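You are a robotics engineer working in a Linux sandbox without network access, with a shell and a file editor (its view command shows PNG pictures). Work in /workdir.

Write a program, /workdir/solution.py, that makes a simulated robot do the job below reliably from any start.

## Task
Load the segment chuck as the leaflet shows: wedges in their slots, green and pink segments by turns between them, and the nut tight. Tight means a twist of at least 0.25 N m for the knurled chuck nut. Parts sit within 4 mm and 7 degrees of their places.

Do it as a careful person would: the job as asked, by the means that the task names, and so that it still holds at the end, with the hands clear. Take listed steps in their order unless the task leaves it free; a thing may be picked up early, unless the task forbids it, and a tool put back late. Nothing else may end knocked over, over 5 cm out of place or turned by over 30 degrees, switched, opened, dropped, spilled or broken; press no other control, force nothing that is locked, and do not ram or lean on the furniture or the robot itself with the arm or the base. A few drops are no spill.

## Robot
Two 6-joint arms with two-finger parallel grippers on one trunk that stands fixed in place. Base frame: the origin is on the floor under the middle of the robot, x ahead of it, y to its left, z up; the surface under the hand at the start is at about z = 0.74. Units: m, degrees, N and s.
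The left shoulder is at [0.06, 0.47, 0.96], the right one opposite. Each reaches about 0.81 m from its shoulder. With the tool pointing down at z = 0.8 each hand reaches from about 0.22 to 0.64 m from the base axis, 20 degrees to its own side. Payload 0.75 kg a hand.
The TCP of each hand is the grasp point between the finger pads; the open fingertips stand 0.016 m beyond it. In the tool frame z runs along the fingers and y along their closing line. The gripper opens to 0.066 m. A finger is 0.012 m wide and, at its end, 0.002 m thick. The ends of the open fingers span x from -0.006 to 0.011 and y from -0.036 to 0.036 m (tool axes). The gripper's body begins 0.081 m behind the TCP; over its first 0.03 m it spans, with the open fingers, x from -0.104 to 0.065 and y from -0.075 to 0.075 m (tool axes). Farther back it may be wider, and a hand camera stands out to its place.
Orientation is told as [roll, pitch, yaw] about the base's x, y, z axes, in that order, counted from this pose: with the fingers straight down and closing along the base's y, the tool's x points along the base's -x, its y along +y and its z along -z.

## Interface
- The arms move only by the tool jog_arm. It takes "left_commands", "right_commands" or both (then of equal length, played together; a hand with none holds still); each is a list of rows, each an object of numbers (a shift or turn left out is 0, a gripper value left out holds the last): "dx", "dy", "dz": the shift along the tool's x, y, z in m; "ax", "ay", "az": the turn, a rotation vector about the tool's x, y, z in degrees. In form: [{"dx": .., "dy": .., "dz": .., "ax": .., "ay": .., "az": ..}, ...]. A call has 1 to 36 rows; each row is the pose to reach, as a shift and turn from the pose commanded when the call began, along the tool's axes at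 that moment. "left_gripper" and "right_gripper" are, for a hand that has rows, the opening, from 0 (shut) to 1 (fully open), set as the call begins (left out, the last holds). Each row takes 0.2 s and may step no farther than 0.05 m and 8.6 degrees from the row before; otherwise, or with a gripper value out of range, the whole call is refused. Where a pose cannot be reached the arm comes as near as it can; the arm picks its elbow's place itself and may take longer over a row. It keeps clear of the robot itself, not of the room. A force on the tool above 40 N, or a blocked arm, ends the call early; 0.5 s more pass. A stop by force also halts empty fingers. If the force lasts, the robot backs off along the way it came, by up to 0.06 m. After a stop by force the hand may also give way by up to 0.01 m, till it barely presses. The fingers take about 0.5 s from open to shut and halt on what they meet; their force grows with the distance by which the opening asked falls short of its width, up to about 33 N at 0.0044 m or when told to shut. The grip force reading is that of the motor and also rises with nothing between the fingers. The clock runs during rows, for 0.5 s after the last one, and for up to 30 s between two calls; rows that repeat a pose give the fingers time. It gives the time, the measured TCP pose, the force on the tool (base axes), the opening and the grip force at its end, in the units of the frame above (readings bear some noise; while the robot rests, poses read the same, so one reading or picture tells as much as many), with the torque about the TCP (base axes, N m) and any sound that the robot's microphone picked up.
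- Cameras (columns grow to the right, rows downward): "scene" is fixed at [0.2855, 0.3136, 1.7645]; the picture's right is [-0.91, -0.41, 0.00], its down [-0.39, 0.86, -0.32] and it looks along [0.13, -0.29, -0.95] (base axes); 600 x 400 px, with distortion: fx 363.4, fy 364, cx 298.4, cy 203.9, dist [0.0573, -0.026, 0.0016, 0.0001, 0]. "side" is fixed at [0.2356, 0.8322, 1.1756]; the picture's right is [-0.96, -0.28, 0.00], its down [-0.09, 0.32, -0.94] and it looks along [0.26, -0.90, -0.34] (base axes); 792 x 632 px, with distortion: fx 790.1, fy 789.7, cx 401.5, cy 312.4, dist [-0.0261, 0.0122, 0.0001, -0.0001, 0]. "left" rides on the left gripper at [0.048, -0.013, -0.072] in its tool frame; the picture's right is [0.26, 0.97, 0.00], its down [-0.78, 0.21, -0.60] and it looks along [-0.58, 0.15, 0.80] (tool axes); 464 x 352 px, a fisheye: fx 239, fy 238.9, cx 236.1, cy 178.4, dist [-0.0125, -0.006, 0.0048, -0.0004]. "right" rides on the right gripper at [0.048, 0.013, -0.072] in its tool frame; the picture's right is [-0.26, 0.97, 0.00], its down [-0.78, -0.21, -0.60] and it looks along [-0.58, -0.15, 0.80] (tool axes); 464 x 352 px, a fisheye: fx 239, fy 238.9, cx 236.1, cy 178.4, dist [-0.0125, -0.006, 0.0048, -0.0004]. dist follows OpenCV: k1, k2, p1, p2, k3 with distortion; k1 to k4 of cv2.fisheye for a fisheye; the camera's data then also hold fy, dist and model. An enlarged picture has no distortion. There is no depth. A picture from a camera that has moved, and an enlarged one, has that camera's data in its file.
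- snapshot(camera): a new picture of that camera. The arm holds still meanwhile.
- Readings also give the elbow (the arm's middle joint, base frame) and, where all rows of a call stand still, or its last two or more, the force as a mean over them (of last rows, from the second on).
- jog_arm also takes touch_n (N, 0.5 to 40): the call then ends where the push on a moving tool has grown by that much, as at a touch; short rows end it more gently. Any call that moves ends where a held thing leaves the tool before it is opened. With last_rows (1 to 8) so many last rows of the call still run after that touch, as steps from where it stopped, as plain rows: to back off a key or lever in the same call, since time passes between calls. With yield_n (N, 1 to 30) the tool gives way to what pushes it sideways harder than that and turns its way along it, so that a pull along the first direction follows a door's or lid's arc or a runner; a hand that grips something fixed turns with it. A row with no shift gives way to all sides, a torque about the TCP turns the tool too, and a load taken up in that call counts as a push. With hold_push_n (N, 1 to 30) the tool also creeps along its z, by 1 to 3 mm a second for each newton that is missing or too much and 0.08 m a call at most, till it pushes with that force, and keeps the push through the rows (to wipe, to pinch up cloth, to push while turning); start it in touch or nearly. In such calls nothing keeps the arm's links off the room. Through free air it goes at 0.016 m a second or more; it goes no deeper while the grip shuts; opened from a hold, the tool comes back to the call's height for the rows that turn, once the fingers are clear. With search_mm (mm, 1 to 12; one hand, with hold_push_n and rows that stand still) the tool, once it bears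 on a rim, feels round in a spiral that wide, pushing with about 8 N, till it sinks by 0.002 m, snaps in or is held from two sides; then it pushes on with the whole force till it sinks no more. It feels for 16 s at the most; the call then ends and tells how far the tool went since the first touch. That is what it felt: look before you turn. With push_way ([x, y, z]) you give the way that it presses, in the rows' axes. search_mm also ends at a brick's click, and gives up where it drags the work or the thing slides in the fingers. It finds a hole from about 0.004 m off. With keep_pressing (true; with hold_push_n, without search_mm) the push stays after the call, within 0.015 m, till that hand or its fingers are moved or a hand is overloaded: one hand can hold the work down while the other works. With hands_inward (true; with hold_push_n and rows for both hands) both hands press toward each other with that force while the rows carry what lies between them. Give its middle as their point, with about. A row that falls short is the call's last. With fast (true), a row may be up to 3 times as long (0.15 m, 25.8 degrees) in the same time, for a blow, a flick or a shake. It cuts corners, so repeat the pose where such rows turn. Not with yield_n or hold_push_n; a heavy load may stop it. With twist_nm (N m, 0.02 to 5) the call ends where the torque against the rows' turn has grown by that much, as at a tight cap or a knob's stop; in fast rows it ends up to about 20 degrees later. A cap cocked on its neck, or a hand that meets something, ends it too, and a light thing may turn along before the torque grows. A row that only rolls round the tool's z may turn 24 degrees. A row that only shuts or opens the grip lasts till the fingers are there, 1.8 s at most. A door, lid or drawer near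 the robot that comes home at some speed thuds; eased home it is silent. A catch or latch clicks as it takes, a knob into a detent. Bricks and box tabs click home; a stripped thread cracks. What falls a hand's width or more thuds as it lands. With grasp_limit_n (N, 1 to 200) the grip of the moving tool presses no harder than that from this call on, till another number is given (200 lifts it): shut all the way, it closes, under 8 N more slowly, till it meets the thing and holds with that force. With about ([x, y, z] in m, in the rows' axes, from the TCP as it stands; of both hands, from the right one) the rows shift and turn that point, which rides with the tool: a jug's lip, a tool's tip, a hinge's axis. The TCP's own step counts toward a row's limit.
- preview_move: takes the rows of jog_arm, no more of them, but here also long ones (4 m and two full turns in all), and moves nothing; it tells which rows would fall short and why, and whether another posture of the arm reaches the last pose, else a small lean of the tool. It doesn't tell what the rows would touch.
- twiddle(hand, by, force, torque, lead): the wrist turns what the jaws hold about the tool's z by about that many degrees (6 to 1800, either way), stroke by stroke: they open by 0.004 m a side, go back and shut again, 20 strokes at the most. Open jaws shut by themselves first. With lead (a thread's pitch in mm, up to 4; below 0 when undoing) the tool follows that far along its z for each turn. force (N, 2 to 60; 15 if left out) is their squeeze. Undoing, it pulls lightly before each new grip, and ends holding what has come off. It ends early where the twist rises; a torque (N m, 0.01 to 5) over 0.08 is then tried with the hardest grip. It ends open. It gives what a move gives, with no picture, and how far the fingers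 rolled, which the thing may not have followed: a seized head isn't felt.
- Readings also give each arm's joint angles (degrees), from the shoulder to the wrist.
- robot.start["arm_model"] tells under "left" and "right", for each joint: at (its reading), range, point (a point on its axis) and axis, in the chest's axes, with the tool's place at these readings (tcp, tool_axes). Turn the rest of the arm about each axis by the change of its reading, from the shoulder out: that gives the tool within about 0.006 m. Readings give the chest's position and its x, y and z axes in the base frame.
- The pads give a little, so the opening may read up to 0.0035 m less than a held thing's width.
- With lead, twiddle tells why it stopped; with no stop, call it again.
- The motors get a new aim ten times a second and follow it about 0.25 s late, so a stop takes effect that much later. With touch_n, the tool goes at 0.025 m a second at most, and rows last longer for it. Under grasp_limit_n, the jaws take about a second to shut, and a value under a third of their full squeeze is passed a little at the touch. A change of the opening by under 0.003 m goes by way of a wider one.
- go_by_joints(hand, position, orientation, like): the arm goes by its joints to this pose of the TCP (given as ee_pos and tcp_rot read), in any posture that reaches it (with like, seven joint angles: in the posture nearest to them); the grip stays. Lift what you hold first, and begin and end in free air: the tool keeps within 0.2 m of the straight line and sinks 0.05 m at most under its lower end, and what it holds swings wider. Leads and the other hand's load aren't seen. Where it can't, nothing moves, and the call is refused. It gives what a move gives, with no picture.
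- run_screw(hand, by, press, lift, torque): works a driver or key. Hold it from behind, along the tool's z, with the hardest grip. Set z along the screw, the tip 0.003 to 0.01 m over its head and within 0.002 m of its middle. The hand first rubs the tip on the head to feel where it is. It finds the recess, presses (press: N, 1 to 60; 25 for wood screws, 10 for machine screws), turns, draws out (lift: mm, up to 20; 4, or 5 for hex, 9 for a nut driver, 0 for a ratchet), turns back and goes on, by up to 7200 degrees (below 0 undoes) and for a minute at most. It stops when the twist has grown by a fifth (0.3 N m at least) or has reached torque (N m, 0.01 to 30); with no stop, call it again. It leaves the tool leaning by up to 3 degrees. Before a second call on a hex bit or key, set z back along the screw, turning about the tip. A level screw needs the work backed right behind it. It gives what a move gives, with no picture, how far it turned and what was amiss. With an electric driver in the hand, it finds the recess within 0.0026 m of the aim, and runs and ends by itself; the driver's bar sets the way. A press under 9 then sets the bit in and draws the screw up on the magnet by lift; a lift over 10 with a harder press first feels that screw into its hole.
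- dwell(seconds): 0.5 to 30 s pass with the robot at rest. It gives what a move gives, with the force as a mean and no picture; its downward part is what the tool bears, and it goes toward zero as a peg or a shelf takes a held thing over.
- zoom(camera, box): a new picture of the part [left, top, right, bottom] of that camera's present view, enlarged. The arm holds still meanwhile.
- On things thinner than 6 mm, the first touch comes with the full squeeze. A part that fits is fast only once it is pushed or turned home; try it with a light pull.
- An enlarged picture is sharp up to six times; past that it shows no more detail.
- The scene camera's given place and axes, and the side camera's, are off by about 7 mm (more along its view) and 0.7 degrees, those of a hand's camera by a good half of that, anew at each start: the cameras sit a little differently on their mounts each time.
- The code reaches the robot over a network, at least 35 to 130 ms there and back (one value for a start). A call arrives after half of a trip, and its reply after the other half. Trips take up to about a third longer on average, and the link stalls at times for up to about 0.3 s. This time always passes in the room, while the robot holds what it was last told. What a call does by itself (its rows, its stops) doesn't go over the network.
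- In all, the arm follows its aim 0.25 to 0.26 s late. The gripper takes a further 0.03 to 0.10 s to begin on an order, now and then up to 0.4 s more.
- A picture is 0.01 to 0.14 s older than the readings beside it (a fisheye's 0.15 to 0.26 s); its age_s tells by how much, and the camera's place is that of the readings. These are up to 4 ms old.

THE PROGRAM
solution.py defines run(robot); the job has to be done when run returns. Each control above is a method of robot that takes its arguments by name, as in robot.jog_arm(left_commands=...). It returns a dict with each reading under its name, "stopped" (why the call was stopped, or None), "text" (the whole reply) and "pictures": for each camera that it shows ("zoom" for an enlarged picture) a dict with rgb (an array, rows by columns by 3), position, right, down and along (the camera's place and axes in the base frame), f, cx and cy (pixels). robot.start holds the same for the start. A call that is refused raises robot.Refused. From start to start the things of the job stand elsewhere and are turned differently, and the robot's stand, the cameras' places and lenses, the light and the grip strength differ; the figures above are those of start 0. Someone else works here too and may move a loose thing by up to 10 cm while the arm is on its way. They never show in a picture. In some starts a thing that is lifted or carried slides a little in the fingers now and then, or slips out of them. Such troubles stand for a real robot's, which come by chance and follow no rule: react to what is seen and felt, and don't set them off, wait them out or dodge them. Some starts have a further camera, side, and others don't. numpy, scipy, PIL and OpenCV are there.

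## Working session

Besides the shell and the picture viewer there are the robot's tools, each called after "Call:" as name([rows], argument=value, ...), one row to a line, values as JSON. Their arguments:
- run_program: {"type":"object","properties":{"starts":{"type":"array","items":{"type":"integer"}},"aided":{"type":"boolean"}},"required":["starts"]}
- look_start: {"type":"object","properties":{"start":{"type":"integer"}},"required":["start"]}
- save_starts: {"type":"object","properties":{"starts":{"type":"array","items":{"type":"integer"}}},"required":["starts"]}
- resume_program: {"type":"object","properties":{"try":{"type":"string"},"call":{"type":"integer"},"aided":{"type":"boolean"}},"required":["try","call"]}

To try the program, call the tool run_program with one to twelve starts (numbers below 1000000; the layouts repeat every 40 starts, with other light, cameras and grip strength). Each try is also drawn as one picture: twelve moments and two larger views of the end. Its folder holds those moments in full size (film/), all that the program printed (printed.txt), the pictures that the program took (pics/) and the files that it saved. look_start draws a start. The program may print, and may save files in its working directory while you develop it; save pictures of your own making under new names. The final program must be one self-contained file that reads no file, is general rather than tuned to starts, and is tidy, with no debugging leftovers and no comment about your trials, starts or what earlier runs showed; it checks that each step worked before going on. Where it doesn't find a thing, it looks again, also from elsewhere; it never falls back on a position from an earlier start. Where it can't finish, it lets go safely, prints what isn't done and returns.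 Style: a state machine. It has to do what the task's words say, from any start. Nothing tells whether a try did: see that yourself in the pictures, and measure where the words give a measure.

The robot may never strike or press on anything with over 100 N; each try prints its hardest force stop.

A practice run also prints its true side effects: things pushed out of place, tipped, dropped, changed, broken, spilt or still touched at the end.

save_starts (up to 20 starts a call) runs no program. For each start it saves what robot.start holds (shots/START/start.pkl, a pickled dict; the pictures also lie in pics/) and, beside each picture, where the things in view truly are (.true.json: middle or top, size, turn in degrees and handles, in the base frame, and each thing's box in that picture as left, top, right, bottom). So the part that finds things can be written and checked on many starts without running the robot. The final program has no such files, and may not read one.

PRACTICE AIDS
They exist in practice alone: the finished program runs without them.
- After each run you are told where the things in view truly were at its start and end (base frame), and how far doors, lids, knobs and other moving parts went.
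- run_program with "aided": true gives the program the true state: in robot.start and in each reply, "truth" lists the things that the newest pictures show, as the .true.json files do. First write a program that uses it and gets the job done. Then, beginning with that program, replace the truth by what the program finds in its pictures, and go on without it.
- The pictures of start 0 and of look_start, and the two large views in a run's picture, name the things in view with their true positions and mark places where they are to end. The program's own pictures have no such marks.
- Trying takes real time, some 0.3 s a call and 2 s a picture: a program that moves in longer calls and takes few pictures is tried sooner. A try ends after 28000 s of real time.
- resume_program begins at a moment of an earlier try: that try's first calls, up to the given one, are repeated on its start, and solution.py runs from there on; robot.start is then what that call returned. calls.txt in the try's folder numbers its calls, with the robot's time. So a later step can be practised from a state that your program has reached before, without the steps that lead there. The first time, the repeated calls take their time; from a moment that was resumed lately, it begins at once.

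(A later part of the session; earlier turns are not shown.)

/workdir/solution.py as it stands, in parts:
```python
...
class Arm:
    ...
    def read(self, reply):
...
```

View /workdir/tmp/m1.png

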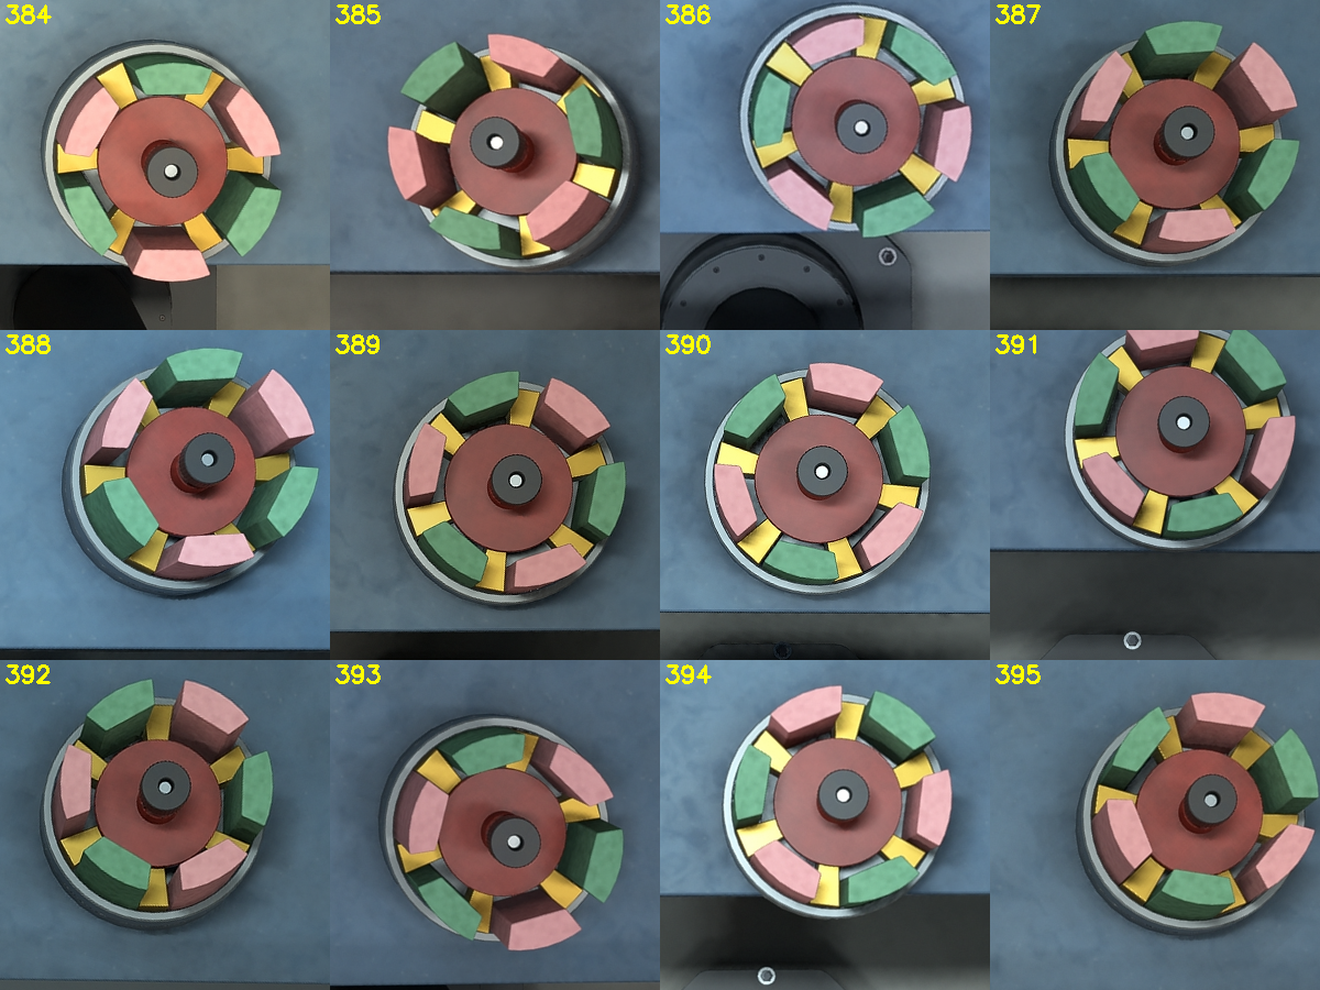

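View /workdir/tmp/m.png

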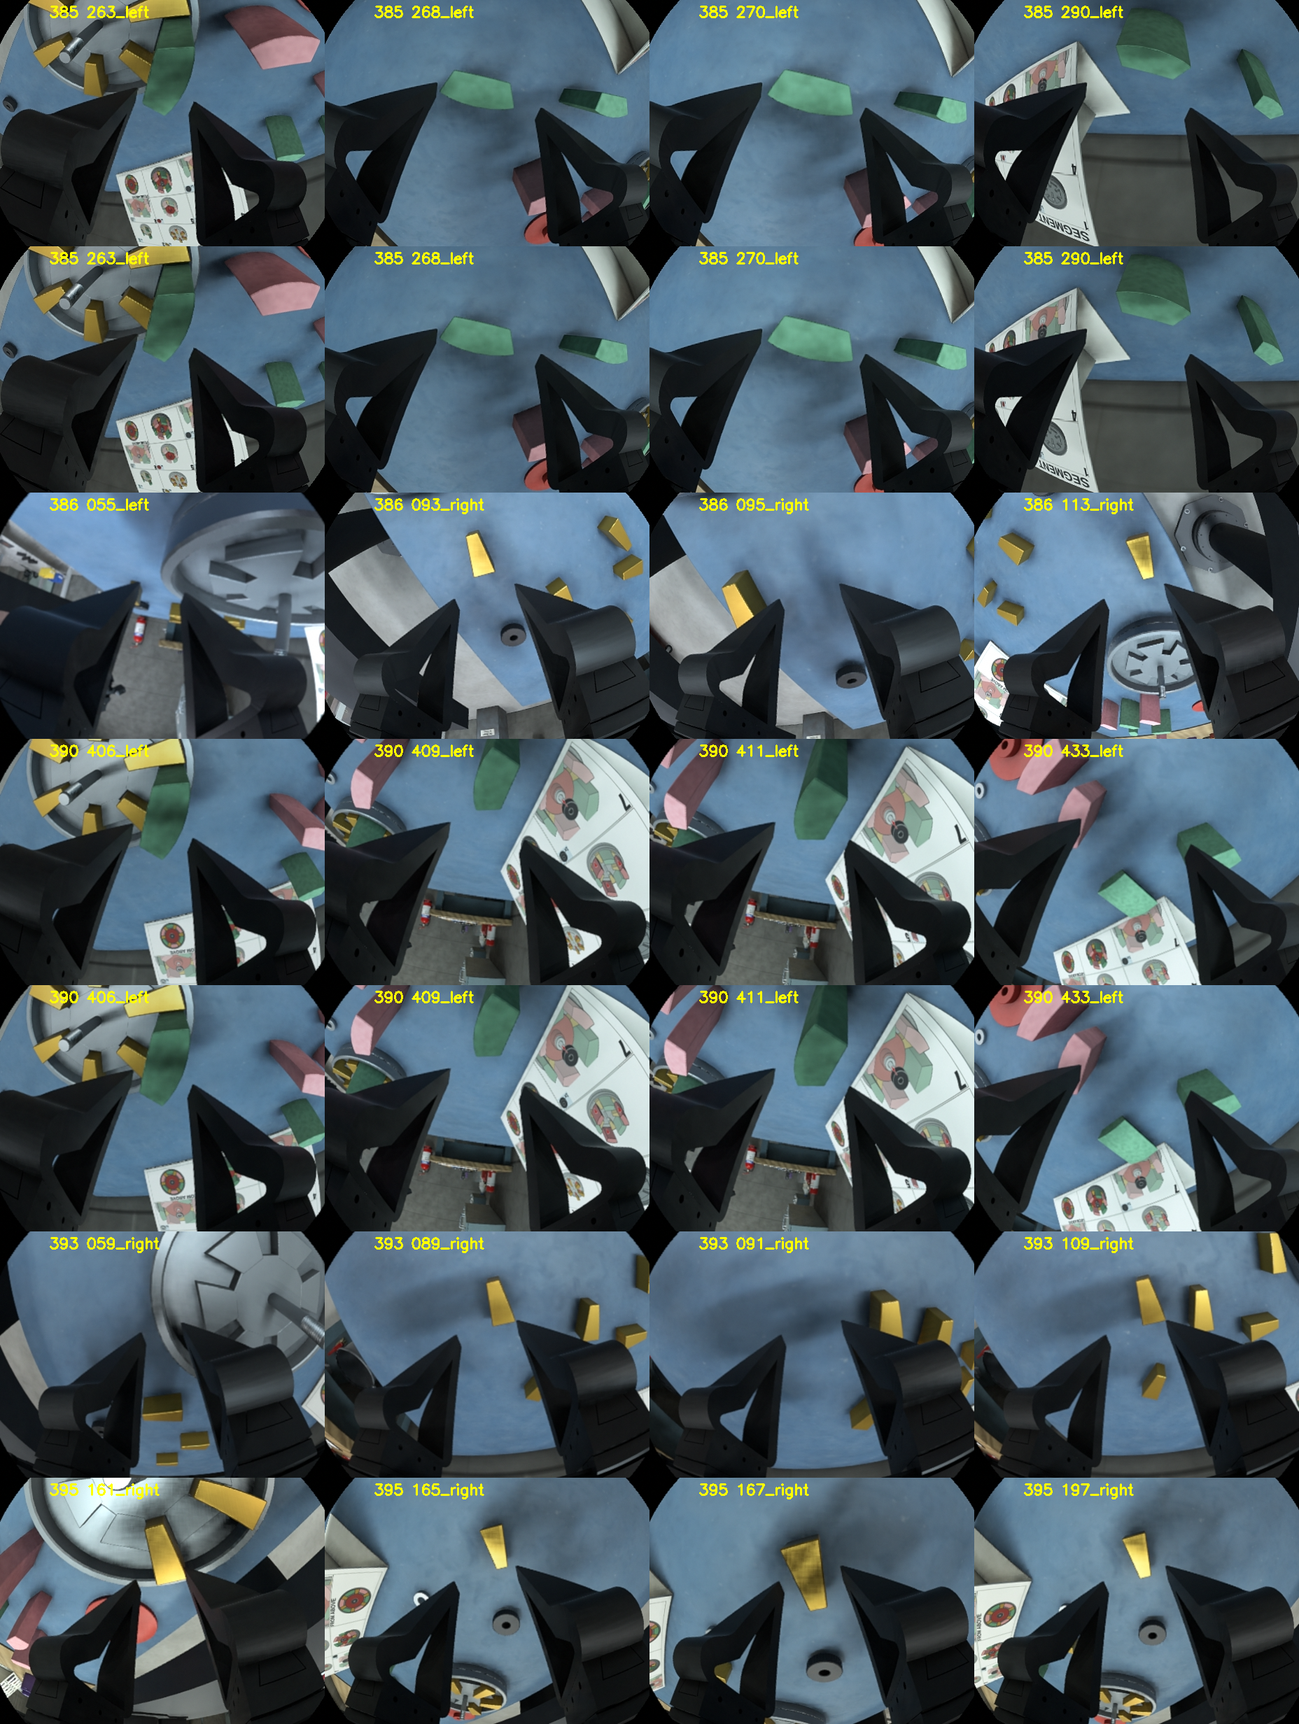

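```bash
cd /workdir && md5sum solution.py tmp/final_v14.py && wc -l solution.py && python3 -c "import ast;ast.parse(open('solution.py').read());print('parses')" && grep -n -i -E "open\(|truth|pickle|imwrite|\.save\(|np\.load|start [0-9]|trial|debug" solution.py; ls; ls dev; ls tries 2>/dev/null | tail -5
```

```text
f4823ec35e7f2f48f23786abd9cba2bf  solution.py
f4823ec35e7f2f48f23786abd9cba2bf  tmp/final_v14.py
2312 solution.py
parses
dev
pics
runs
shots
solution.py
src
start0
survey.py
survey2.py
tmp
armdata.py
base0.py
build.py
cams.py
cmpl.py
drops.py
e1.py
e2.py
e3.py
e4.py
e5.py
ends.py
finger.py
flip.py
geo.py
hooks.py
joints.py
judge.py
ld.py
lim.py
lk.py
mont.py
r1.py
scenes.py
seg.sh
short.py
simplan.py
slips.py
st.py
sub.py
summ.py
sv.py
t.py
t1.py
t10.py
t11.py
t12.py
t13.py
t14.py
t15.py
t16.py
t17.py
t18.py
t19.py
t2.py
t20.py
t21.py
t22.py
t23.py
t24.py
t25.py
t26.py
t27.py
t28.py
t29.py
t3.py
t30.py
t31.py
t32.py
t33.py
t4.py
t5.py
t6.py
t9.py
tcol.py
tdoubt.py
tfocus.py
tload.py
torq.py
tr.py
truth_survey.py
tstray.py
tsv.py
ttop.py
v0.py
x_nut.py
x_prev.py
```

Call:
run_program(starts=[396,397,398,399,400,401,402,403,404,405,406,407], aided=false)

```text
start 396: the program ran to its end; ended at 1097 s after 655 calls; force stops 0; side effects: none; picture: runs/046_start396/film.png
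truly, at the start (base frame, m): chuck body middle [0.557, 0.041, 0.787], turned -180.0 degrees; brass wedge middle [0.621, -0.124, 0.755], turned -22.0 degrees; coarse grinding segment middle [0.61, 0.199, 0.782], turned 146.0 degrees; brass wedge middle [0.602, -0.228, 0.755], turned 22.0 degrees; fine grinding segment middle [0.524, 0.194, 0.782], turned -171.0 degrees; brass wedge middle [0.595, -0.342, 0.755], turned -12.0 degrees; coarse grinding segment middle [0.586, 0.313, 0.782], turned 178.0 degrees; brass wedge middle [0.492, -0.131, 0.755], turned -145.0 degrees; fine grinding segment middle [0.511, 0.294, 0.782], turned 84.0 degrees; brass wedge middle [0.404, -0.121, 0.755], turned -10.0 degrees; coarse grinding segment middle [0.614, 0.404, 0.782], turned -156.0 degrees; brass wedge middle [0.508, -0.323, 0.755], turned 24.0 degrees; fine grinding segment middle [0.495, 0.384, 0.782], turned 2.0 degrees; clamp plate middle [0.389, 0.433, 0.753], turned -164.0 degrees; thrust collar middle [0.388, 0.138, 0.744], turned -70.0 degrees; knurled chuck nut middle [0.403, -0.202, 0.749], turned 76.0 degrees
truly, at the end (base frame, m): chuck body middle [0.387, -0.04, 0.787], turned -179.0 degrees; brass wedge middle [0.419, 0.015, 0.771], turned 61.0 degrees; coarse grinding segment middle [0.456, -0.077, 0.798], turned -29.0 degrees; brass wedge middle [0.354, 0.015, 0.771], turned 121.0 degrees; fine grinding segment middle [0.39, -0.117, 0.798], turned -89.0 degrees; brass wedge middle [0.451, -0.039, 0.771], turned 1.0 degrees; coarse grinding segment middle [0.321, -0.081, 0.798], turned -149.0 degrees; brass wedge middle [0.357, -0.096, 0.771], turned -119.0 degrees; fine grinding segment middle [0.454, -0.001, 0.798], turned 31.0 degrees; brass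 wedge middle [0.323, -0.042, 0.771], turned -178.0 degrees; coarse grinding segment middle [0.387, 0.036, 0.798], turned 91.0 degrees; brass wedge middle [0.42, -0.095, 0.771], turned -58.0 degrees; fine grinding segment middle [0.32, -0.004, 0.798], turned 151.0 degrees; clamp plate middle [0.388, -0.041, 0.799], turned -122.0 degrees; thrust collar middle [0.388, -0.041, 0.816], turned -39.0 degrees; knurled chuck nut middle [0.387, -0.04, 0.83], turned 162.0 degrees
Trouble: the wedge does not show as it should.
Trouble: the green does not show as it should.
Done: the nut is tight at 0.45 N m.

start 397: the program ran to its end; ended at 893 s after 541 calls; force stops 0; side effects: none; picture: runs/046_start397/film.png
truly, at the start (base frame, m): chuck body middle [0.463, -0.072, 0.787], turned -102.0 degrees; brass wedge middle [0.532, -0.229, 0.755], turned 2.0 degrees; coarse grinding segment middle [0.553, 0.106, 0.782], turned -145.0 degrees; brass wedge middle [0.585, -0.317, 0.755], turned 15.0 degrees; fine grinding segment middle [0.478, 0.118, 0.782], turned 16.0 degrees; brass wedge middle [0.559, -0.405, 0.755], turned 34.0 degrees; coarse grinding segment middle [0.592, 0.218, 0.782], turned -76.0 degrees; brass wedge middle [0.461, -0.258, 0.755], turned 16.0 degrees; fine grinding segment middle [0.499, 0.229, 0.782], turned 179.0 degrees; brass wedge middle [0.476, -0.316, 0.755], turned -5.0 degrees; coarse grinding segment middle [0.593, 0.317, 0.782], turned -142.0 degrees; brass wedge middle [0.403, -0.422, 0.755], turned -43.0 degrees; fine grinding segment middle [0.498, 0.367, 0.782], turned -155.0 degrees; clamp plate middle [0.335, 0.167, 0.753], turned -72.0 degrees; thrust collar middle [0.675, -0.496, 0.744], turned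 -122.0 degrees; knurled chuck nut middle [0.3, -0.272, 0.749], turned 58.0 degrees
truly, at the end (base frame, m): chuck body middle [0.353, -0.02, 0.787], turned -101.0 degrees; brass wedge middle [0.414, 0.001, 0.771], turned 18.0 degrees; coarse grinding segment middle [0.304, -0.078, 0.798], turned -131.0 degrees; brass wedge middle [0.365, 0.043, 0.771], turned 80.0 degrees; fine grinding segment middle [0.38, -0.092, 0.798], turned -71.0 degrees; brass wedge middle [0.304, 0.022, 0.771], turned 140.0 degrees; coarse grinding segment middle [0.429, -0.034, 0.798], turned -10.0 degrees; brass wedge middle [0.402, -0.061, 0.771], turned -40.0 degrees; fine grinding segment middle [0.277, -0.007, 0.798], turned 169.0 degrees; brass wedge middle [0.293, -0.041, 0.771], turned -160.0 degrees; coarse grinding segment middle [0.328, 0.053, 0.798], turned 109.0 degrees; brass wedge middle [0.342, -0.083, 0.771], turned -101.0 degrees; fine grinding segment middle [0.405, 0.038, 0.798], turned 49.0 degrees; clamp plate middle [0.353, -0.02, 0.799], turned -27.0 degrees; thrust collar middle [0.354, -0.019, 0.816], turned -48.0 degrees; knurled chuck nut middle [0.353, -0.02, 0.83], turned -148.0 degrees
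Done: the nut is tight at 0.43 N m.

start 398: the program ran to its end; ended at 891 s after 566 calls; force stops 0; side effects: none; picture: runs/046_start398/film.png
truly, at the start (base frame, m): chuck body middle [0.475, -0.051, 0.787], turned -94.0 degrees; brass wedge middle [0.624, -0.238, 0.755], turned 5.0 degrees; coarse grinding segment middle [0.513, 0.148, 0.782], turned -9.0 degrees; brass wedge middle [0.52, -0.292, 0.755], turned -72.0 degrees; fine grinding segment middle [0.455, 0.11, 0.782], turned -179.0 degrees; brass wedge middle [0.536, -0.398, 0.755], turned -3.0 degrees; coarse grinding segment middle [0.585, 0.242, 0.782], turned -68.0 degrees; brass wedge middle [0.399, -0.201, 0.755], turned -4.0 degrees; fine grinding segment middle [0.46, 0.238, 0.782], turned 147.0 degrees; brass wedge middle [0.326, -0.213, 0.755], turned 19.0 degrees; coarse grinding segment middle [0.695, 0.231, 0.782], turned -89.0 degrees; brass wedge middle [0.464, -0.43, 0.755], turned -1.0 degrees; fine grinding segment middle [0.471, 0.39, 0.782], turned 166.0 degrees; clamp plate middle [0.348, 0.192, 0.753], turned -12.0 degrees; thrust collar middle [0.629, -0.387, 0.744], turned 102.0 degrees; knurled chuck nut middle [0.445, -0.37, 0.749], turned 148.0 degrees
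truly, at the end (base frame, m): chuck body middle [0.362, -0.002, 0.787], turned -88.0 degrees; brass wedge middle [0.36, 0.063, 0.771], turned 92.0 degrees; coarse grinding segment middle [0.439, 0.001, 0.798], turned 2.0 degrees; brass wedge middle [0.416, 0.032, 0.771], turned 32.0 degrees; fine grinding segment middle [0.404, -0.067, 0.798], turned -58.0 degrees; brass wedge middle [0.305, 0.029, 0.771], turned 152.0 degrees; coarse grinding segment middle [0.327, -0.071, 0.798], turned -118.0 degrees; brass wedge middle [0.419, -0.031, 0.771], turned -27.0 degrees; fine grinding segment middle [0.399, 0.066, 0.798], turned 62.0 degrees; brass wedge middle [0.365, -0.066, 0.771], turned -88.0 degrees; coarse grinding segment middle [0.322, 0.064, 0.798], turned 122.0 degrees; brass wedge middle [0.308, -0.035, 0.771], turned -147.0 degrees; fine grinding segment middle [0.285, -0.005, 0.798], turned -178.0 degrees; clamp plate middle [0.361, -0.002, 0.799], turned 17.0 degrees; thrust collar middle [0.362, -0.001, 0.816], turned 148.0 degrees; knurled chuck nut middle [0.362, -0.002, 0.83], turned -65.0 degrees
Done: the nut is tight at 0.37 N m.

start 399: the program ran to its end; ended at 1030 s after 645 calls; force stops 0; side effects: none; picture: runs/046_start399/film.png
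truly, at the start (base frame, m): chuck body middle [0.583, -0.011, 0.787], turned -3.0 degrees; brass wedge middle [0.669, -0.191, 0.755], turned -37.0 degrees; coarse grinding segment middle [0.577, 0.179, 0.782], turned -163.0 degrees; brass wedge middle [0.609, -0.275, 0.755], turned -1.0 degrees; fine grinding segment middle [0.46, 0.163, 0.782], turned -30.0 degrees; brass wedge middle [0.577, -0.351, 0.755], turned 40.0 degrees; coarse grinding segment middle [0.576, 0.306, 0.782], turned 165.0 degrees; brass wedge middle [0.539, -0.155, 0.755], turned -6.0 degrees; fine grinding segment middle [0.452, 0.292, 0.782], turned -164.0 degrees; brass wedge middle [0.419, -0.215, 0.755], turned -62.0 degrees; coarse grinding segment middle [0.665, 0.38, 0.782], turned -165.0 degrees; brass wedge middle [0.524, -0.267, 0.755], turned 6.0 degrees; fine grinding segment middle [0.626, 0.266, 0.782], turned 179.0 degrees; clamp plate middle [0.387, 0.017, 0.753], turned -93.0 degrees; thrust collar middle [0.416, -0.463, 0.744], turned -140.0 degrees; knurled chuck nut middle [0.403, -0.321, 0.749], turned 38.0 degrees
truly, at the end (base frame, m): chuck body middle [0.384, -0.032, 0.787], turned -4.0 degrees; brass wedge middle [0.42, 0.021, 0.771], turned 56.0 degrees; coarse grinding segment middle [0.315, -0.068, 0.798], turned -154.0 degrees; brass wedge middle [0.356, 0.025, 0.771], turned 116.0 degrees; fine grinding segment middle [0.454, 0.001, 0.798], turned 26.0 degrees; brass wedge middle [0.349, -0.086, 0.771], turned -123.0 degrees; coarse grinding segment middle [0.389, 0.044, 0.798], turned 87.0 degrees; brass wedge middle [0.448, -0.037, 0.771], turned -4.0 degrees; fine grinding segment middle [0.32, 0.01, 0.798], turned 146.0 degrees; brass wedge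 middle [0.413, -0.09, 0.771], turned -64.0 degrees; coarse grinding segment middle [0.449, -0.075, 0.798], turned -34.0 degrees; brass wedge middle [0.321, -0.028, 0.771], turned 176.0 degrees; fine grinding segment middle [0.38, -0.109, 0.798], turned -94.0 degrees; clamp plate middle [0.384, -0.032, 0.799], turned -101.0 degrees; thrust collar middle [0.383, -0.033, 0.816], turned 0.0 degrees; knurled chuck nut middle [0.384, -0.032, 0.83], turned 118.0 degrees
Trouble: the left arm stopped in row 10 (left hand): the held thing left the tool; the commanded pose is now the measured one.
Done: the nut is tight at 0.42 N m.

start 400: the program ran to its end; ended at 999 s after 616 calls; force stops 0; side effects: none; picture: runs/046_start400/film.png
truly, at the start (base frame, m): chuck body middle [0.514, -0.072, 0.787], turned -78.0 degrees; brass wedge middle [0.609, -0.229, 0.755], turned -8.0 degrees; coarse grinding segment middle [0.564, 0.107, 0.782], turned 49.0 degrees; brass wedge middle [0.549, -0.29, 0.755], turned 63.0 degrees; fine grinding segment middle [0.42, 0.099, 0.782], turned -175.0 degrees; brass wedge middle [0.607, -0.374, 0.755], turned -11.0 degrees; coarse grinding segment middle [0.646, 0.234, 0.782], turned 171.0 degrees; brass wedge middle [0.462, -0.237, 0.755], turned -76.0 degrees; fine grinding segment middle [0.573, 0.205, 0.782], turned -137.0 degrees; brass wedge middle [0.45, -0.312, 0.755], turned -11.0 degrees; coarse grinding segment middle [0.622, 0.363, 0.782], turned 153.0 degrees; brass wedge middle [0.324, -0.273, 0.755], turned -10.0 degrees; fine grinding segment middle [0.435, 0.316, 0.782], turned -93.0 degrees; clamp plate middle [0.361, 0.225, 0.753], turned 177.0 degrees; thrust collar middle [0.34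, -0.158, 0.744], turned 49.0 degrees; knurled chuck nut middle [0.436, -0.393, 0.749], turned 60.0 degrees
truly, at the end (base frame, m): chuck body middle [0.354, -0.003, 0.787], turned -78.0 degrees; brass wedge middle [0.402, 0.039, 0.771], turned 41.0 degrees; coarse grinding segment middle [0.429, 0.012, 0.798], turned 12.0 degrees; brass wedge middle [0.415, -0.023, 0.771], turned -18.0 degrees; fine grinding segment middle [0.379, 0.069, 0.798], turned 71.0 degrees; brass wedge middle [0.341, 0.059, 0.771], turned 102.0 degrees; coarse grinding segment middle [0.331, -0.077, 0.798], turned -108.0 degrees; brass wedge middle [0.307, -0.047, 0.771], turned -138.0 degrees; fine grinding segment middle [0.405, -0.06, 0.798], turned -48.0 degrees; brass wedge middle [0.293, 0.016, 0.771], turned 162.0 degrees; coarse grinding segment middle [0.302, 0.053, 0.798], turned 131.0 degrees; brass wedge middle [0.368, -0.066, 0.771], turned -78.0 degrees; fine grinding segment middle [0.279, -0.021, 0.798], turned -168.0 degrees; clamp plate middle [0.353, -0.004, 0.799], turned -124.0 degrees; thrust collar middle [0.353, -0.003, 0.816], turned 0.0 degrees; knurled chuck nut middle [0.354, -0.003, 0.83], turned -118.0 degrees
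Done: the nut is tight at 0.45 N m.

start 401: the program ran to its end; ended at 899 s after 570 calls; force stops 0; side effects: none; picture: runs/046_start401/film.png
truly, at the start (base frame, m): chuck body middle [0.411, 0.049, 0.787], turned -140.0 degrees; brass wedge middle [0.537, -0.132, 0.755], turned -158.0 degrees; coarse grinding segment middle [0.527, 0.222, 0.782], turned -90.0 degrees; brass wedge middle [0.522, -0.194, 0.755], turned 5.0 degrees; fine grinding segment middle [0.395, 0.255, 0.782], turned -167.0 degrees; brass wedge middle [0.595, -0.293, 0.755], turned -13.0 degrees; coarse grinding segment middle [0.529, 0.29, 0.782], turned 180.0 degrees; brass wedge middle [0.411, -0.134, 0.755], turned -1.0 degrees; fine grinding segment middle [0.293, 0.243, 0.782], turned 167.0 degrees; brass wedge middle [0.373, -0.208, 0.755], turned -68.0 degrees; coarse grinding segment middle [0.522, 0.392, 0.782], turned -153.0 degrees; brass wedge middle [0.467, -0.29, 0.755], turned -148.0 degrees; fine grinding segment middle [0.423, 0.382, 0.782], turned -167.0 degrees; clamp plate middle [0.299, 0.425, 0.753], turned -27.0 degrees; thrust collar middle [0.469, -0.385, 0.744], turned -14.0 degrees; knurled chuck nut middle [0.271, -0.228, 0.749], turned 66.0 degrees
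truly, at the end (base frame, m): chuck body middle [0.364, -0.013, 0.787], turned -141.0 degrees; brass wedge middle [0.374, -0.076, 0.771], turned -81.0 degrees; coarse grinding segment middle [0.315, 0.046, 0.798], turned 129.0 degrees; brass wedge middle [0.353, 0.051, 0.771], turned 99.0 degrees; fine grinding segment middle [0.413, -0.072, 0.798], turned -51.0 degrees; brass wedge middle [0.413, 0.027, 0.771], turned 39.0 degrees; coarse grinding segment middle [0.337, -0.085, 0.798], turned -112.0 degrees; brass wedge middle [0.303, 0.01, 0.771], turned 159.0 degrees; fine grinding segment middle [0.391, 0.059, 0.798], turned 69.0 degrees; brass wedge middle [0.424, -0.036, 0.771], turned -20.0 degrees; coarse grinding segment middle [0.439, -0.001, 0.798], turned 9.0 degrees; brass wedge middle [0.314, -0.053, 0.771], turned -141.0 degrees; fine grinding segment middle [0.287, -0.026, 0.798], turned -171.0 degrees; clamp plate middle [0.364, -0.013, 0.799], turned 60.0 degrees; thrust collar middle [0.364, -0.012, 0.816], turned 125.0 degrees; knurled chuck nut middle [0.364, -0.013, 0.83], turned 39.0 degrees
Done: the nut is tight at 0.48 N m.

start 402: the program ran to its end; ended at 844 s after 518 calls; force stops 0; side effects: none; picture: runs/046_start402/film.png
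truly, at the start (base frame, m): chuck body middle [0.469, -0.046, 0.787], turned -116.0 degrees; brass wedge middle [0.61, -0.227, 0.755], turned 10.0 degrees; coarse grinding segment middle [0.543, 0.142, 0.782], turned -166.0 degrees; brass wedge middle [0.555, -0.308, 0.755], turned -110.0 degrees; fine grinding segment middle [0.452, 0.137, 0.782], turned -173.0 degrees; brass wedge middle [0.529, -0.431, 0.755], turned -98.0 degrees; coarse grinding segment middle [0.695, 0.181, 0.782], turned 148.0 degrees; brass wedge middle [0.49, -0.242, 0.755], turned 8.0 degrees; fine grinding segment middle [0.331, 0.144, 0.782], turned 173.0 degrees; brass wedge middle [0.337, -0.255, 0.755], turned -21.0 degrees; coarse grinding segment middle [0.54, 0.324, 0.782], turned -167.0 degrees; brass wedge middle [0.461, -0.431, 0.755], turned 2.0 degrees; fine grinding segment middle [0.478, 0.341, 0.782], turned -178.0 degrees; clamp plate middle [0.367, 0.297, 0.753], turned 107.0 degrees; thrust collar middle [0.649, -0.361, 0.744], turned 120.0 degrees; knurled chuck nut middle [0.339, -0.369, 0.749], turned -122.0 degrees
truly, at the end (base frame, m): chuck body middle [0.344, -0.014, 0.787], turned -113.0 degrees; brass wedge middle [0.369, 0.046, 0.771], turned 67.0 degrees; coarse grinding segment middle [0.283, -0.061, 0.798], turned -144.0 degrees; brass wedge middle [0.319, -0.073, 0.771], turned -113.0 degrees; fine grinding segment middle [0.272, 0.015, 0.798], turned 157.0 degrees; brass wedge middle [0.305, 0.038, 0.771], turned 127.0 degrees; coarse grinding segment middle [0.416, -0.043, 0.798], turned -22.0 degrees; brass wedge middle [0.408, -0.006, 0.771], turned 7.0 degrees; fine grinding segment middle [0.354, -0.09, 0.798], turned -83.0 degrees; brass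 wedge middle [0.383, -0.065, 0.771], turned -52.0 degrees; coarse grinding segment middle [0.334, 0.063, 0.798], turned 97.0 degrees; brass wedge middle [0.28, -0.022, 0.771], turned -173.0 degrees; fine grinding segment middle [0.406, 0.032, 0.798], turned 37.0 degrees; clamp plate middle [0.344, -0.014, 0.799], turned 180.0 degrees; thrust collar middle [0.344, -0.013, 0.816], turned 146.0 degrees; knurled chuck nut middle [0.344, -0.014, 0.83], turned 125.0 degrees
Done: the nut is tight at 0.42 N m.

start 403: the program ran to its end; ended at 1072 s after 646 calls; force stops 0; side effects: none; picture: runs/046_start403/film.png
truly, at the start (base frame, m): chuck body middle [0.51, -0.098, 0.787], turned -93.0 degrees; brass wedge middle [0.613, -0.287, 0.755], turned -16.0 degrees; coarse grinding segment middle [0.598, 0.083, 0.782], turned 127.0 degrees; brass wedge middle [0.595, -0.337, 0.755], turned -1.0 degrees; fine grinding segment middle [0.414, 0.068, 0.782], turned -167.0 degrees; brass wedge middle [0.582, -0.388, 0.755], turned 3.0 degrees; coarse grinding segment middle [0.707, 0.195, 0.782], turned -159.0 degrees; brass wedge middle [0.521, -0.266, 0.755], turned 5.0 degrees; fine grinding segment middle [0.61, 0.207, 0.782], turned 177.0 degrees; brass wedge middle [0.498, -0.362, 0.755], turned -30.0 degrees; coarse grinding segment middle [0.609, 0.303, 0.782], turned -173.0 degrees; brass wedge middle [0.508, -0.49, 0.755], turned 46.0 degrees; fine grinding segment middle [0.547, 0.198, 0.782], turned -41.0 degrees; clamp plate middle [0.396, 0.301, 0.753], turned 68.0 degrees; thrust collar middle [0.369, -0.202, 0.744], turned -127.0 degrees; knurled chuck nut middle [0.393, -0.354, 0.749], turned 78.0 degrees
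truly, at the end (base frame, m): chuck body middle [0.381, -0.039, 0.787], turned -94.0 degrees; brass wedge middle [0.439, -0.011, 0.771], turned 27.0 degrees; coarse grinding segment middle [0.425, 0.025, 0.798], turned 57.0 degrees; brass wedge middle [0.386, 0.025, 0.771], turned 86.0 degrees; fine grinding segment middle [0.457, -0.045, 0.798], turned -4.0 degrees; brass wedge middle [0.434, -0.075, 0.771], turned -33.0 degrees; coarse grinding segment middle [0.416, -0.109, 0.798], turned -63.0 degrees; brass wedge middle [0.377, -0.102, 0.771], turned -92.0 degrees; fine grinding segment middle [0.339, -0.104, 0.798], turned -123.0 degrees; brass wedge middle [0.324, -0.068, 0.771], turned -153.0 degrees; coarse grinding segment middle [0.303, -0.036, 0.798], turned 176.0 degrees; brass wedge middle [0.328, -0.003, 0.771], turned 147.0 degrees; fine grinding segment middle [0.347, 0.03, 0.798], turned 117.0 degrees; clamp plate middle [0.381, -0.04, 0.799], turned -46.0 degrees; thrust collar middle [0.381, -0.039, 0.816], turned -53.0 degrees; knurled chuck nut middle [0.381, -0.039, 0.83], turned -51.0 degrees
Trouble: the wedge does not show as it should.
Done: the nut is tight at 0.44 N m.

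start 404: the program ran to its end; ended at 1417 s after 905 calls; force stops 0; side effects: none; picture: runs/046_start404/film.png
truly, at the start (base frame, m): chuck body middle [0.453, 0.018, 0.787], turned -88.0 degrees; brass wedge middle [0.49, -0.136, 0.755], turned -15.0 degrees; coarse grinding segment middle [0.526, 0.189, 0.782], turned 168.0 degrees; brass wedge middle [0.547, -0.292, 0.755], turned -14.0 degrees; fine grinding segment middle [0.424, 0.179, 0.782], turned 67.0 degrees; brass wedge middle [0.508, -0.366, 0.755], turned -25.0 degrees; coarse grinding segment middle [0.594, 0.265, 0.782], turned 173.0 degrees; brass wedge middle [0.53, -0.209, 0.755], turned -13.0 degrees; fine grinding segment middle [0.336, 0.166, 0.782], turned -122.0 degrees; brass wedge middle [0.295, -0.208, 0.755], turned -33.0 degrees; coarse grinding segment middle [0.586, 0.399, 0.782], turned 154.0 degrees; brass wedge middle [0.425, -0.377, 0.755], turned 153.0 degrees; fine grinding segment middle [0.506, 0.35, 0.782], turned 109.0 degrees; clamp plate middle [0.275, -0.003, 0.753], turned -1.0 degrees; thrust collar middle [0.34, -0.448, 0.744], turned -142.0 degrees; knurled chuck nut middle [0.417, -0.217, 0.749], turned 26.0 degrees
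truly, at the end (base frame, m): chuck body middle [0.35, -0.006, 0.787], turned -90.0 degrees; brass wedge middle [0.35, 0.058, 0.771], turned 90.0 degrees; coarse grinding segment middle [0.312, 0.061, 0.798], turned 119.0 degrees; brass wedge middle [0.406, -0.038, 0.771], turned -30.0 degrees; fine grinding segment middle [0.39, 0.059, 0.798], turned 60.0 degrees; brass wedge middle [0.295, 0.026, 0.771], turned 150.0 degrees; coarse grinding segment middle [0.312, -0.074, 0.798], turned -120.0 degrees; brass wedge middle [0.406, 0.025, 0.771], turned 30.0 degrees; fine grinding segment middle [0.274, -0.007, 0.798], turned 179.0 degrees; brass wedge middle [0.296, -0.038, 0.771], turned -150.0 degrees; coarse grinding segment middle [0.428, -0.007, 0.798], turned 0.0 degrees; brass wedge middle [0.351, -0.07, 0.771], turned -89.0 degrees; fine grinding segment middle [0.39, -0.073, 0.798], turned -60.0 degrees; clamp plate middle [0.35, -0.007, 0.799], turned 66.0 degrees; thrust collar middle [0.351, -0.006, 0.816], turned 21.0 degrees; knurled chuck nut middle [0.35, -0.006, 0.83], turned 112.0 degrees
Trouble: the left arm stopped in row 9 (left hand): the held thing left the tool; the commanded pose is now the measured one.
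Trouble: the fingers did not get round the pink.
Trouble: the fingers did not get round the pink.
Trouble: the fingers did not get round the pink.
Done: the nut is tight at 0.42 N m.

start 405: the program ran to its end; ended at 870 s after 532 calls; force stops 0; side effects: none; picture: runs/046_start405/film.png
truly, at the start (base frame, m): chuck body middle [0.477, -0.065, 0.787], turned 116.0 degrees; brass wedge middle [0.638, -0.234, 0.755], turned 13.0 degrees; coarse grinding segment middle [0.606, 0.129, 0.782], turned -157.0 degrees; brass wedge middle [0.616, -0.307, 0.755], turned -14.0 degrees; fine grinding segment middle [0.477, 0.141, 0.782], turned -175.0 degrees; brass wedge middle [0.536, -0.295, 0.755], turned -28.0 degrees; coarse grinding segment middle [0.604, 0.223, 0.782], turned -17.0 degrees; brass wedge middle [0.471, -0.232, 0.755], turned 6.0 degrees; fine grinding segment middle [0.539, 0.224, 0.782], turned 174.0 degrees; brass wedge middle [0.452, -0.348, 0.755], turned 8.0 degrees; coarse grinding segment middle [0.6, 0.34, 0.782], turned 167.0 degrees; brass wedge middle [0.495, -0.442, 0.755], turned -17.0 degrees; fine grinding segment middle [0.463, 0.364, 0.782], turned 178.0 degrees; clamp plate middle [0.369, 0.194, 0.753], turned -163.0 degrees; thrust collar middle [0.366, -0.283, 0.744], turned 105.0 degrees; knurled chuck nut middle [0.309, -0.336, 0.749], turned 88.0 degrees
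truly, at the end (base frame, m): chuck body middle [0.36, -0.015, 0.787], turned 122.0 degrees; brass wedge middle [0.39, 0.041, 0.771], turned 62.0 degrees; coarse grinding segment middle [0.292, 0.021, 0.798], turned 152.0 degrees; brass wedge middle [0.326, 0.039, 0.771], turned 122.0 degrees; fine grinding segment middle [0.295, -0.058, 0.798], turned -148.0 degrees; brass wedge middle [0.33, -0.072, 0.771], turned -117.0 degrees; coarse grinding segment middle [0.363, -0.093, 0.798], turned -88.0 degrees; brass wedge middle [0.424, -0.013, 0.771], turned 2.0 degrees; fine grinding segment middle [0.358, 0.062, 0.798], turned 92.0 degrees; brass wedge middle [0.296, -0.017, 0.771], turned -177.0 degrees; coarse grinding segment middle [0.426, 0.025, 0.798], turned 32.0 degrees; brass wedge middle [0.393, -0.069, 0.771], turned -58.0 degrees; fine grinding segment middle [0.429, -0.051, 0.798], turned -28.0 degrees; clamp plate middle [0.36, -0.015, 0.799], turned -125.0 degrees; thrust collar middle [0.36, -0.014, 0.816], turned 131.0 degrees; knurled chuck nut middle [0.36, -0.015, 0.83], turned -121.0 degrees
Done: the nut is tight at 0.44 N m.

start 406: the program ran to its end; ended at 1001 s after 621 calls; force stops 0; side effects: none; picture: runs/046_start406/film.png
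truly, at the start (base frame, m): chuck body middle [0.369, 0.055, 0.787], turned 82.0 degrees; brass wedge middle [0.544, -0.106, 0.755], turned -60.0 degrees; coarse grinding segment middle [0.509, 0.254, 0.782], turned -160.0 degrees; brass wedge middle [0.49, -0.234, 0.755], turned -48.0 degrees; fine grinding segment middle [0.405, 0.225, 0.782], turned -158.0 degrees; brass wedge middle [0.541, -0.327, 0.755], turned 25.0 degrees; coarse grinding segment middle [0.519, 0.34, 0.782], turned -168.0 degrees; brass wedge middle [0.408, -0.152, 0.755], turned -10.0 degrees; fine grinding segment middle [0.457, 0.339, 0.782], turned 30.0 degrees; brass wedge middle [0.396, -0.214, 0.755], turned -22.0 degrees; coarse grinding segment middle [0.507, 0.437, 0.782], turned -88.0 degrees; brass wedge middle [0.372, -0.319, 0.755], turned -47.0 degrees; fine grinding segment middle [0.408, 0.47, 0.782], turned -149.0 degrees; clamp plate middle [0.289, 0.333, 0.753], turned -66.0 degrees; thrust collar middle [0.486, -0.121, 0.744], turned 169.0 degrees; knurled chuck nut middle [0.269, -0.135, 0.749], turned 129.0 degrees
truly, at the end (base frame, m): chuck body middle [0.337, -0.007, 0.787], turned 81.0 degrees; brass wedge middle [0.397, 0.017, 0.771], turned 21.0 degrees; coarse grinding segment middle [0.29, -0.068, 0.798], turned -128.0 degrees; brass wedge middle [0.328, -0.07, 0.771], turned -98.0 degrees; fine grinding segment middle [0.261, 0.003, 0.798], turned 171.0 degrees; brass wedge middle [0.288, 0.034, 0.771], turned 141.0 degrees; coarse grinding segment middle [0.413, -0.018, 0.798], turned -9.0 degrees; brass wedge middle [0.348, 0.057, 0.771], turned 82.0 degrees; fine grinding segment middle [0.367, -0.078, 0.798], turned -69.0 degrees; brass wedge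 middle [0.388, -0.047, 0.771], turned -38.0 degrees; coarse grinding segment middle [0.31, 0.064, 0.798], turned 111.0 degrees; brass wedge middle [0.279, -0.03, 0.771], turned -157.0 degrees; fine grinding segment middle [0.386, 0.053, 0.798], turned 51.0 degrees; clamp plate middle [0.337, -0.006, 0.799], turned 34.0 degrees; thrust collar middle [0.337, -0.006, 0.816], turned 158.0 degrees; knurled chuck nut middle [0.337, -0.007, 0.83], turned -98.0 degrees
Trouble: the wedge does not show as it should.
Trouble: the collar does not show as it should.
Done: the nut is tight at 0.41 N m.

start 407: the program ran to its end; ended at 892 s after 516 calls; force stops 0; side effects: none; picture: runs/046_start407/film.png
truly, at the start (base frame, m): chuck body middle [0.506, -0.036, 0.787], turned 18.0 degrees; brass wedge middle [0.598, -0.251, 0.755], turned -10.0 degrees; coarse grinding segment middle [0.65, 0.144, 0.782], turned -155.0 degrees; brass wedge middle [0.58, -0.337, 0.755], turned 10.0 degrees; fine grinding segment middle [0.335, 0.021, 0.782], turned 176.0 degrees; brass wedge middle [0.668, -0.372, 0.755], turned 13.0 degrees; coarse grinding segment middle [0.552, 0.251, 0.782], turned 147.0 degrees; brass wedge middle [0.397, -0.239, 0.755], turned 86.0 degrees; fine grinding segment middle [0.484, 0.182, 0.782], turned 175.0 degrees; brass wedge middle [0.503, -0.199, 0.755], turned 7.0 degrees; coarse grinding segment middle [0.638, 0.271, 0.782], turned -165.0 degrees; brass wedge middle [0.599, -0.441, 0.755], turned 97.0 degrees; fine grinding segment middle [0.44, 0.349, 0.782], turned 111.0 degrees; clamp plate middle [0.342, 0.212, 0.753], turned 137.0 degrees; thrust collar middle [0.33, -0.192, 0.744], turned 57.0 degrees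; knurled chuck nut middle [0.292, -0.295, 0.749], turned 106.0 degrees
truly, at the end (base frame, m): chuck body middle [0.353, 0.01, 0.787], turned 22.0 degrees; brass wedge middle [0.413, 0.034, 0.771], turned 22.0 degrees; coarse grinding segment middle [0.324, 0.081, 0.798], turned 112.0 degrees; brass wedge middle [0.404, -0.03, 0.771], turned -38.0 degrees; fine grinding segment middle [0.401, 0.07, 0.798], turned 52.0 degrees; brass wedge middle [0.302, 0.049, 0.771], turned 142.0 degrees; coarse grinding segment middle [0.43, -0.001, 0.798], turned -8.0 degrees; brass wedge middle [0.344, -0.054, 0.771], turned -98.0 degrees; fine grinding segment middle [0.277, 0.02, 0.798], turned 172.0 degrees; brass wedge middle [0.361, 0.073, 0.771], turned 82.0 degrees; coarse grinding segment middle [0.306, -0.052, 0.798], turned -128.0 degrees; brass wedge middle [0.294, -0.014, 0.771], turned -158.0 degrees; fine grinding segment middle [0.382, -0.062, 0.798], turned -68.0 degrees; clamp plate middle [0.353, 0.009, 0.799], turned 39.0 degrees; thrust collar middle [0.353, 0.01, 0.816], turned -15.0 degrees; knurled chuck nut middle [0.353, 0.01, 0.83], turned -98.0 degrees
Done: the nut is tight at 0.45 N m.
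```

```bash
cd /workdir && sed -n 1,80p dev/judge.py; echo ------; sed -n 1,40p dev/ends.py; echo ------; ls runs/046_start404 runs/046_start404/film; echo; cat runs/046_start404/printed.txt | head -40
```

```text
import numpy as np,sys
# one line a start: n, then x y z(mm) yaw of: chuck, w g w p w g w p w g w p, plate, collar, nut
for line in sys.stdin:
    if not line.strip(): continue
    v=list(map(float,line.split()));n=int(v[0]);A=np.array(v[1:]).reshape(16,4);c=A[0];K='wgwpwgwpwgwp';E=[];slots=set();pock={}
    for k,a in zip(K,A[1:13]):
        off=0 if k=='w' else 30;d=a[:2]-c[:2];i=round((np.degrees(np.arctan2(d[1],d[0]))-c[3]-off)/60);ang=c[3]+off+60*i
        r=64 if k=='w' else 77;p=c[:2]+r*np.array([np.cos(np.radians(ang)),np.sin(np.radians(ang))])
        E.append((np.hypot(np.linalg.norm(a[:2]-p),a[2]-(771 if k=='w' else 798)),abs((a[3]-ang+180)%360-180)))
        slots.add(i%6) if k=='w' else pock.update({i%6:k})
    for a,z in zip(A[13:],(799,816,830)): E.append((np.hypot(np.linalg.norm(a[:2]-c[:2]),a[2]-z),0))
    E=np.array(E);print(n,f'worst {E[:,0].max():.1f} mm {E[:,1].max():.0f} deg, slots {len(slots)},',''.join(pock.get(i,'-') for i in range(6)))
------
from t29 import *
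ims=[]
for run in sorted(glob.glob(f'/workdir/runs/{sys.argv[1]}_*')):
    run=run.split('/')[-1];z=ZR(run,0);z.z=files(run,'zoom')[-9:];V=top_view(z);im=np.ascontiguousarray(V.rgb[500:800,550:850]);cv2.putText(im,run[-3:],(4,20),0,.7,(255,255,0),2);ims.append(im)
mont(ims,4,'/workdir/tmp/m.png',1.1)
------
runs/046_start404:
calls.txt
film
film.png
pics
printed.txt
solution.py

runs/046_start404/film:
00_0s.png
01_47s.png
02_85s.png
03_148s.png
04_235s.png
05_326s.png
06_499s.png
07_656s.png
08_821s.png
09_1014s.png
10_1185s.png
11_1417s.png

Trouble: the left arm stopped in row 9 (left hand): the held thing left the tool; the commanded pose is now the measured one.
Trouble: the fingers did not get round the pink.
Trouble: the fingers did not get round the pink.
Trouble: the fingers did not get round the pink.
Done: the nut is tight at 0.42 N m.
```

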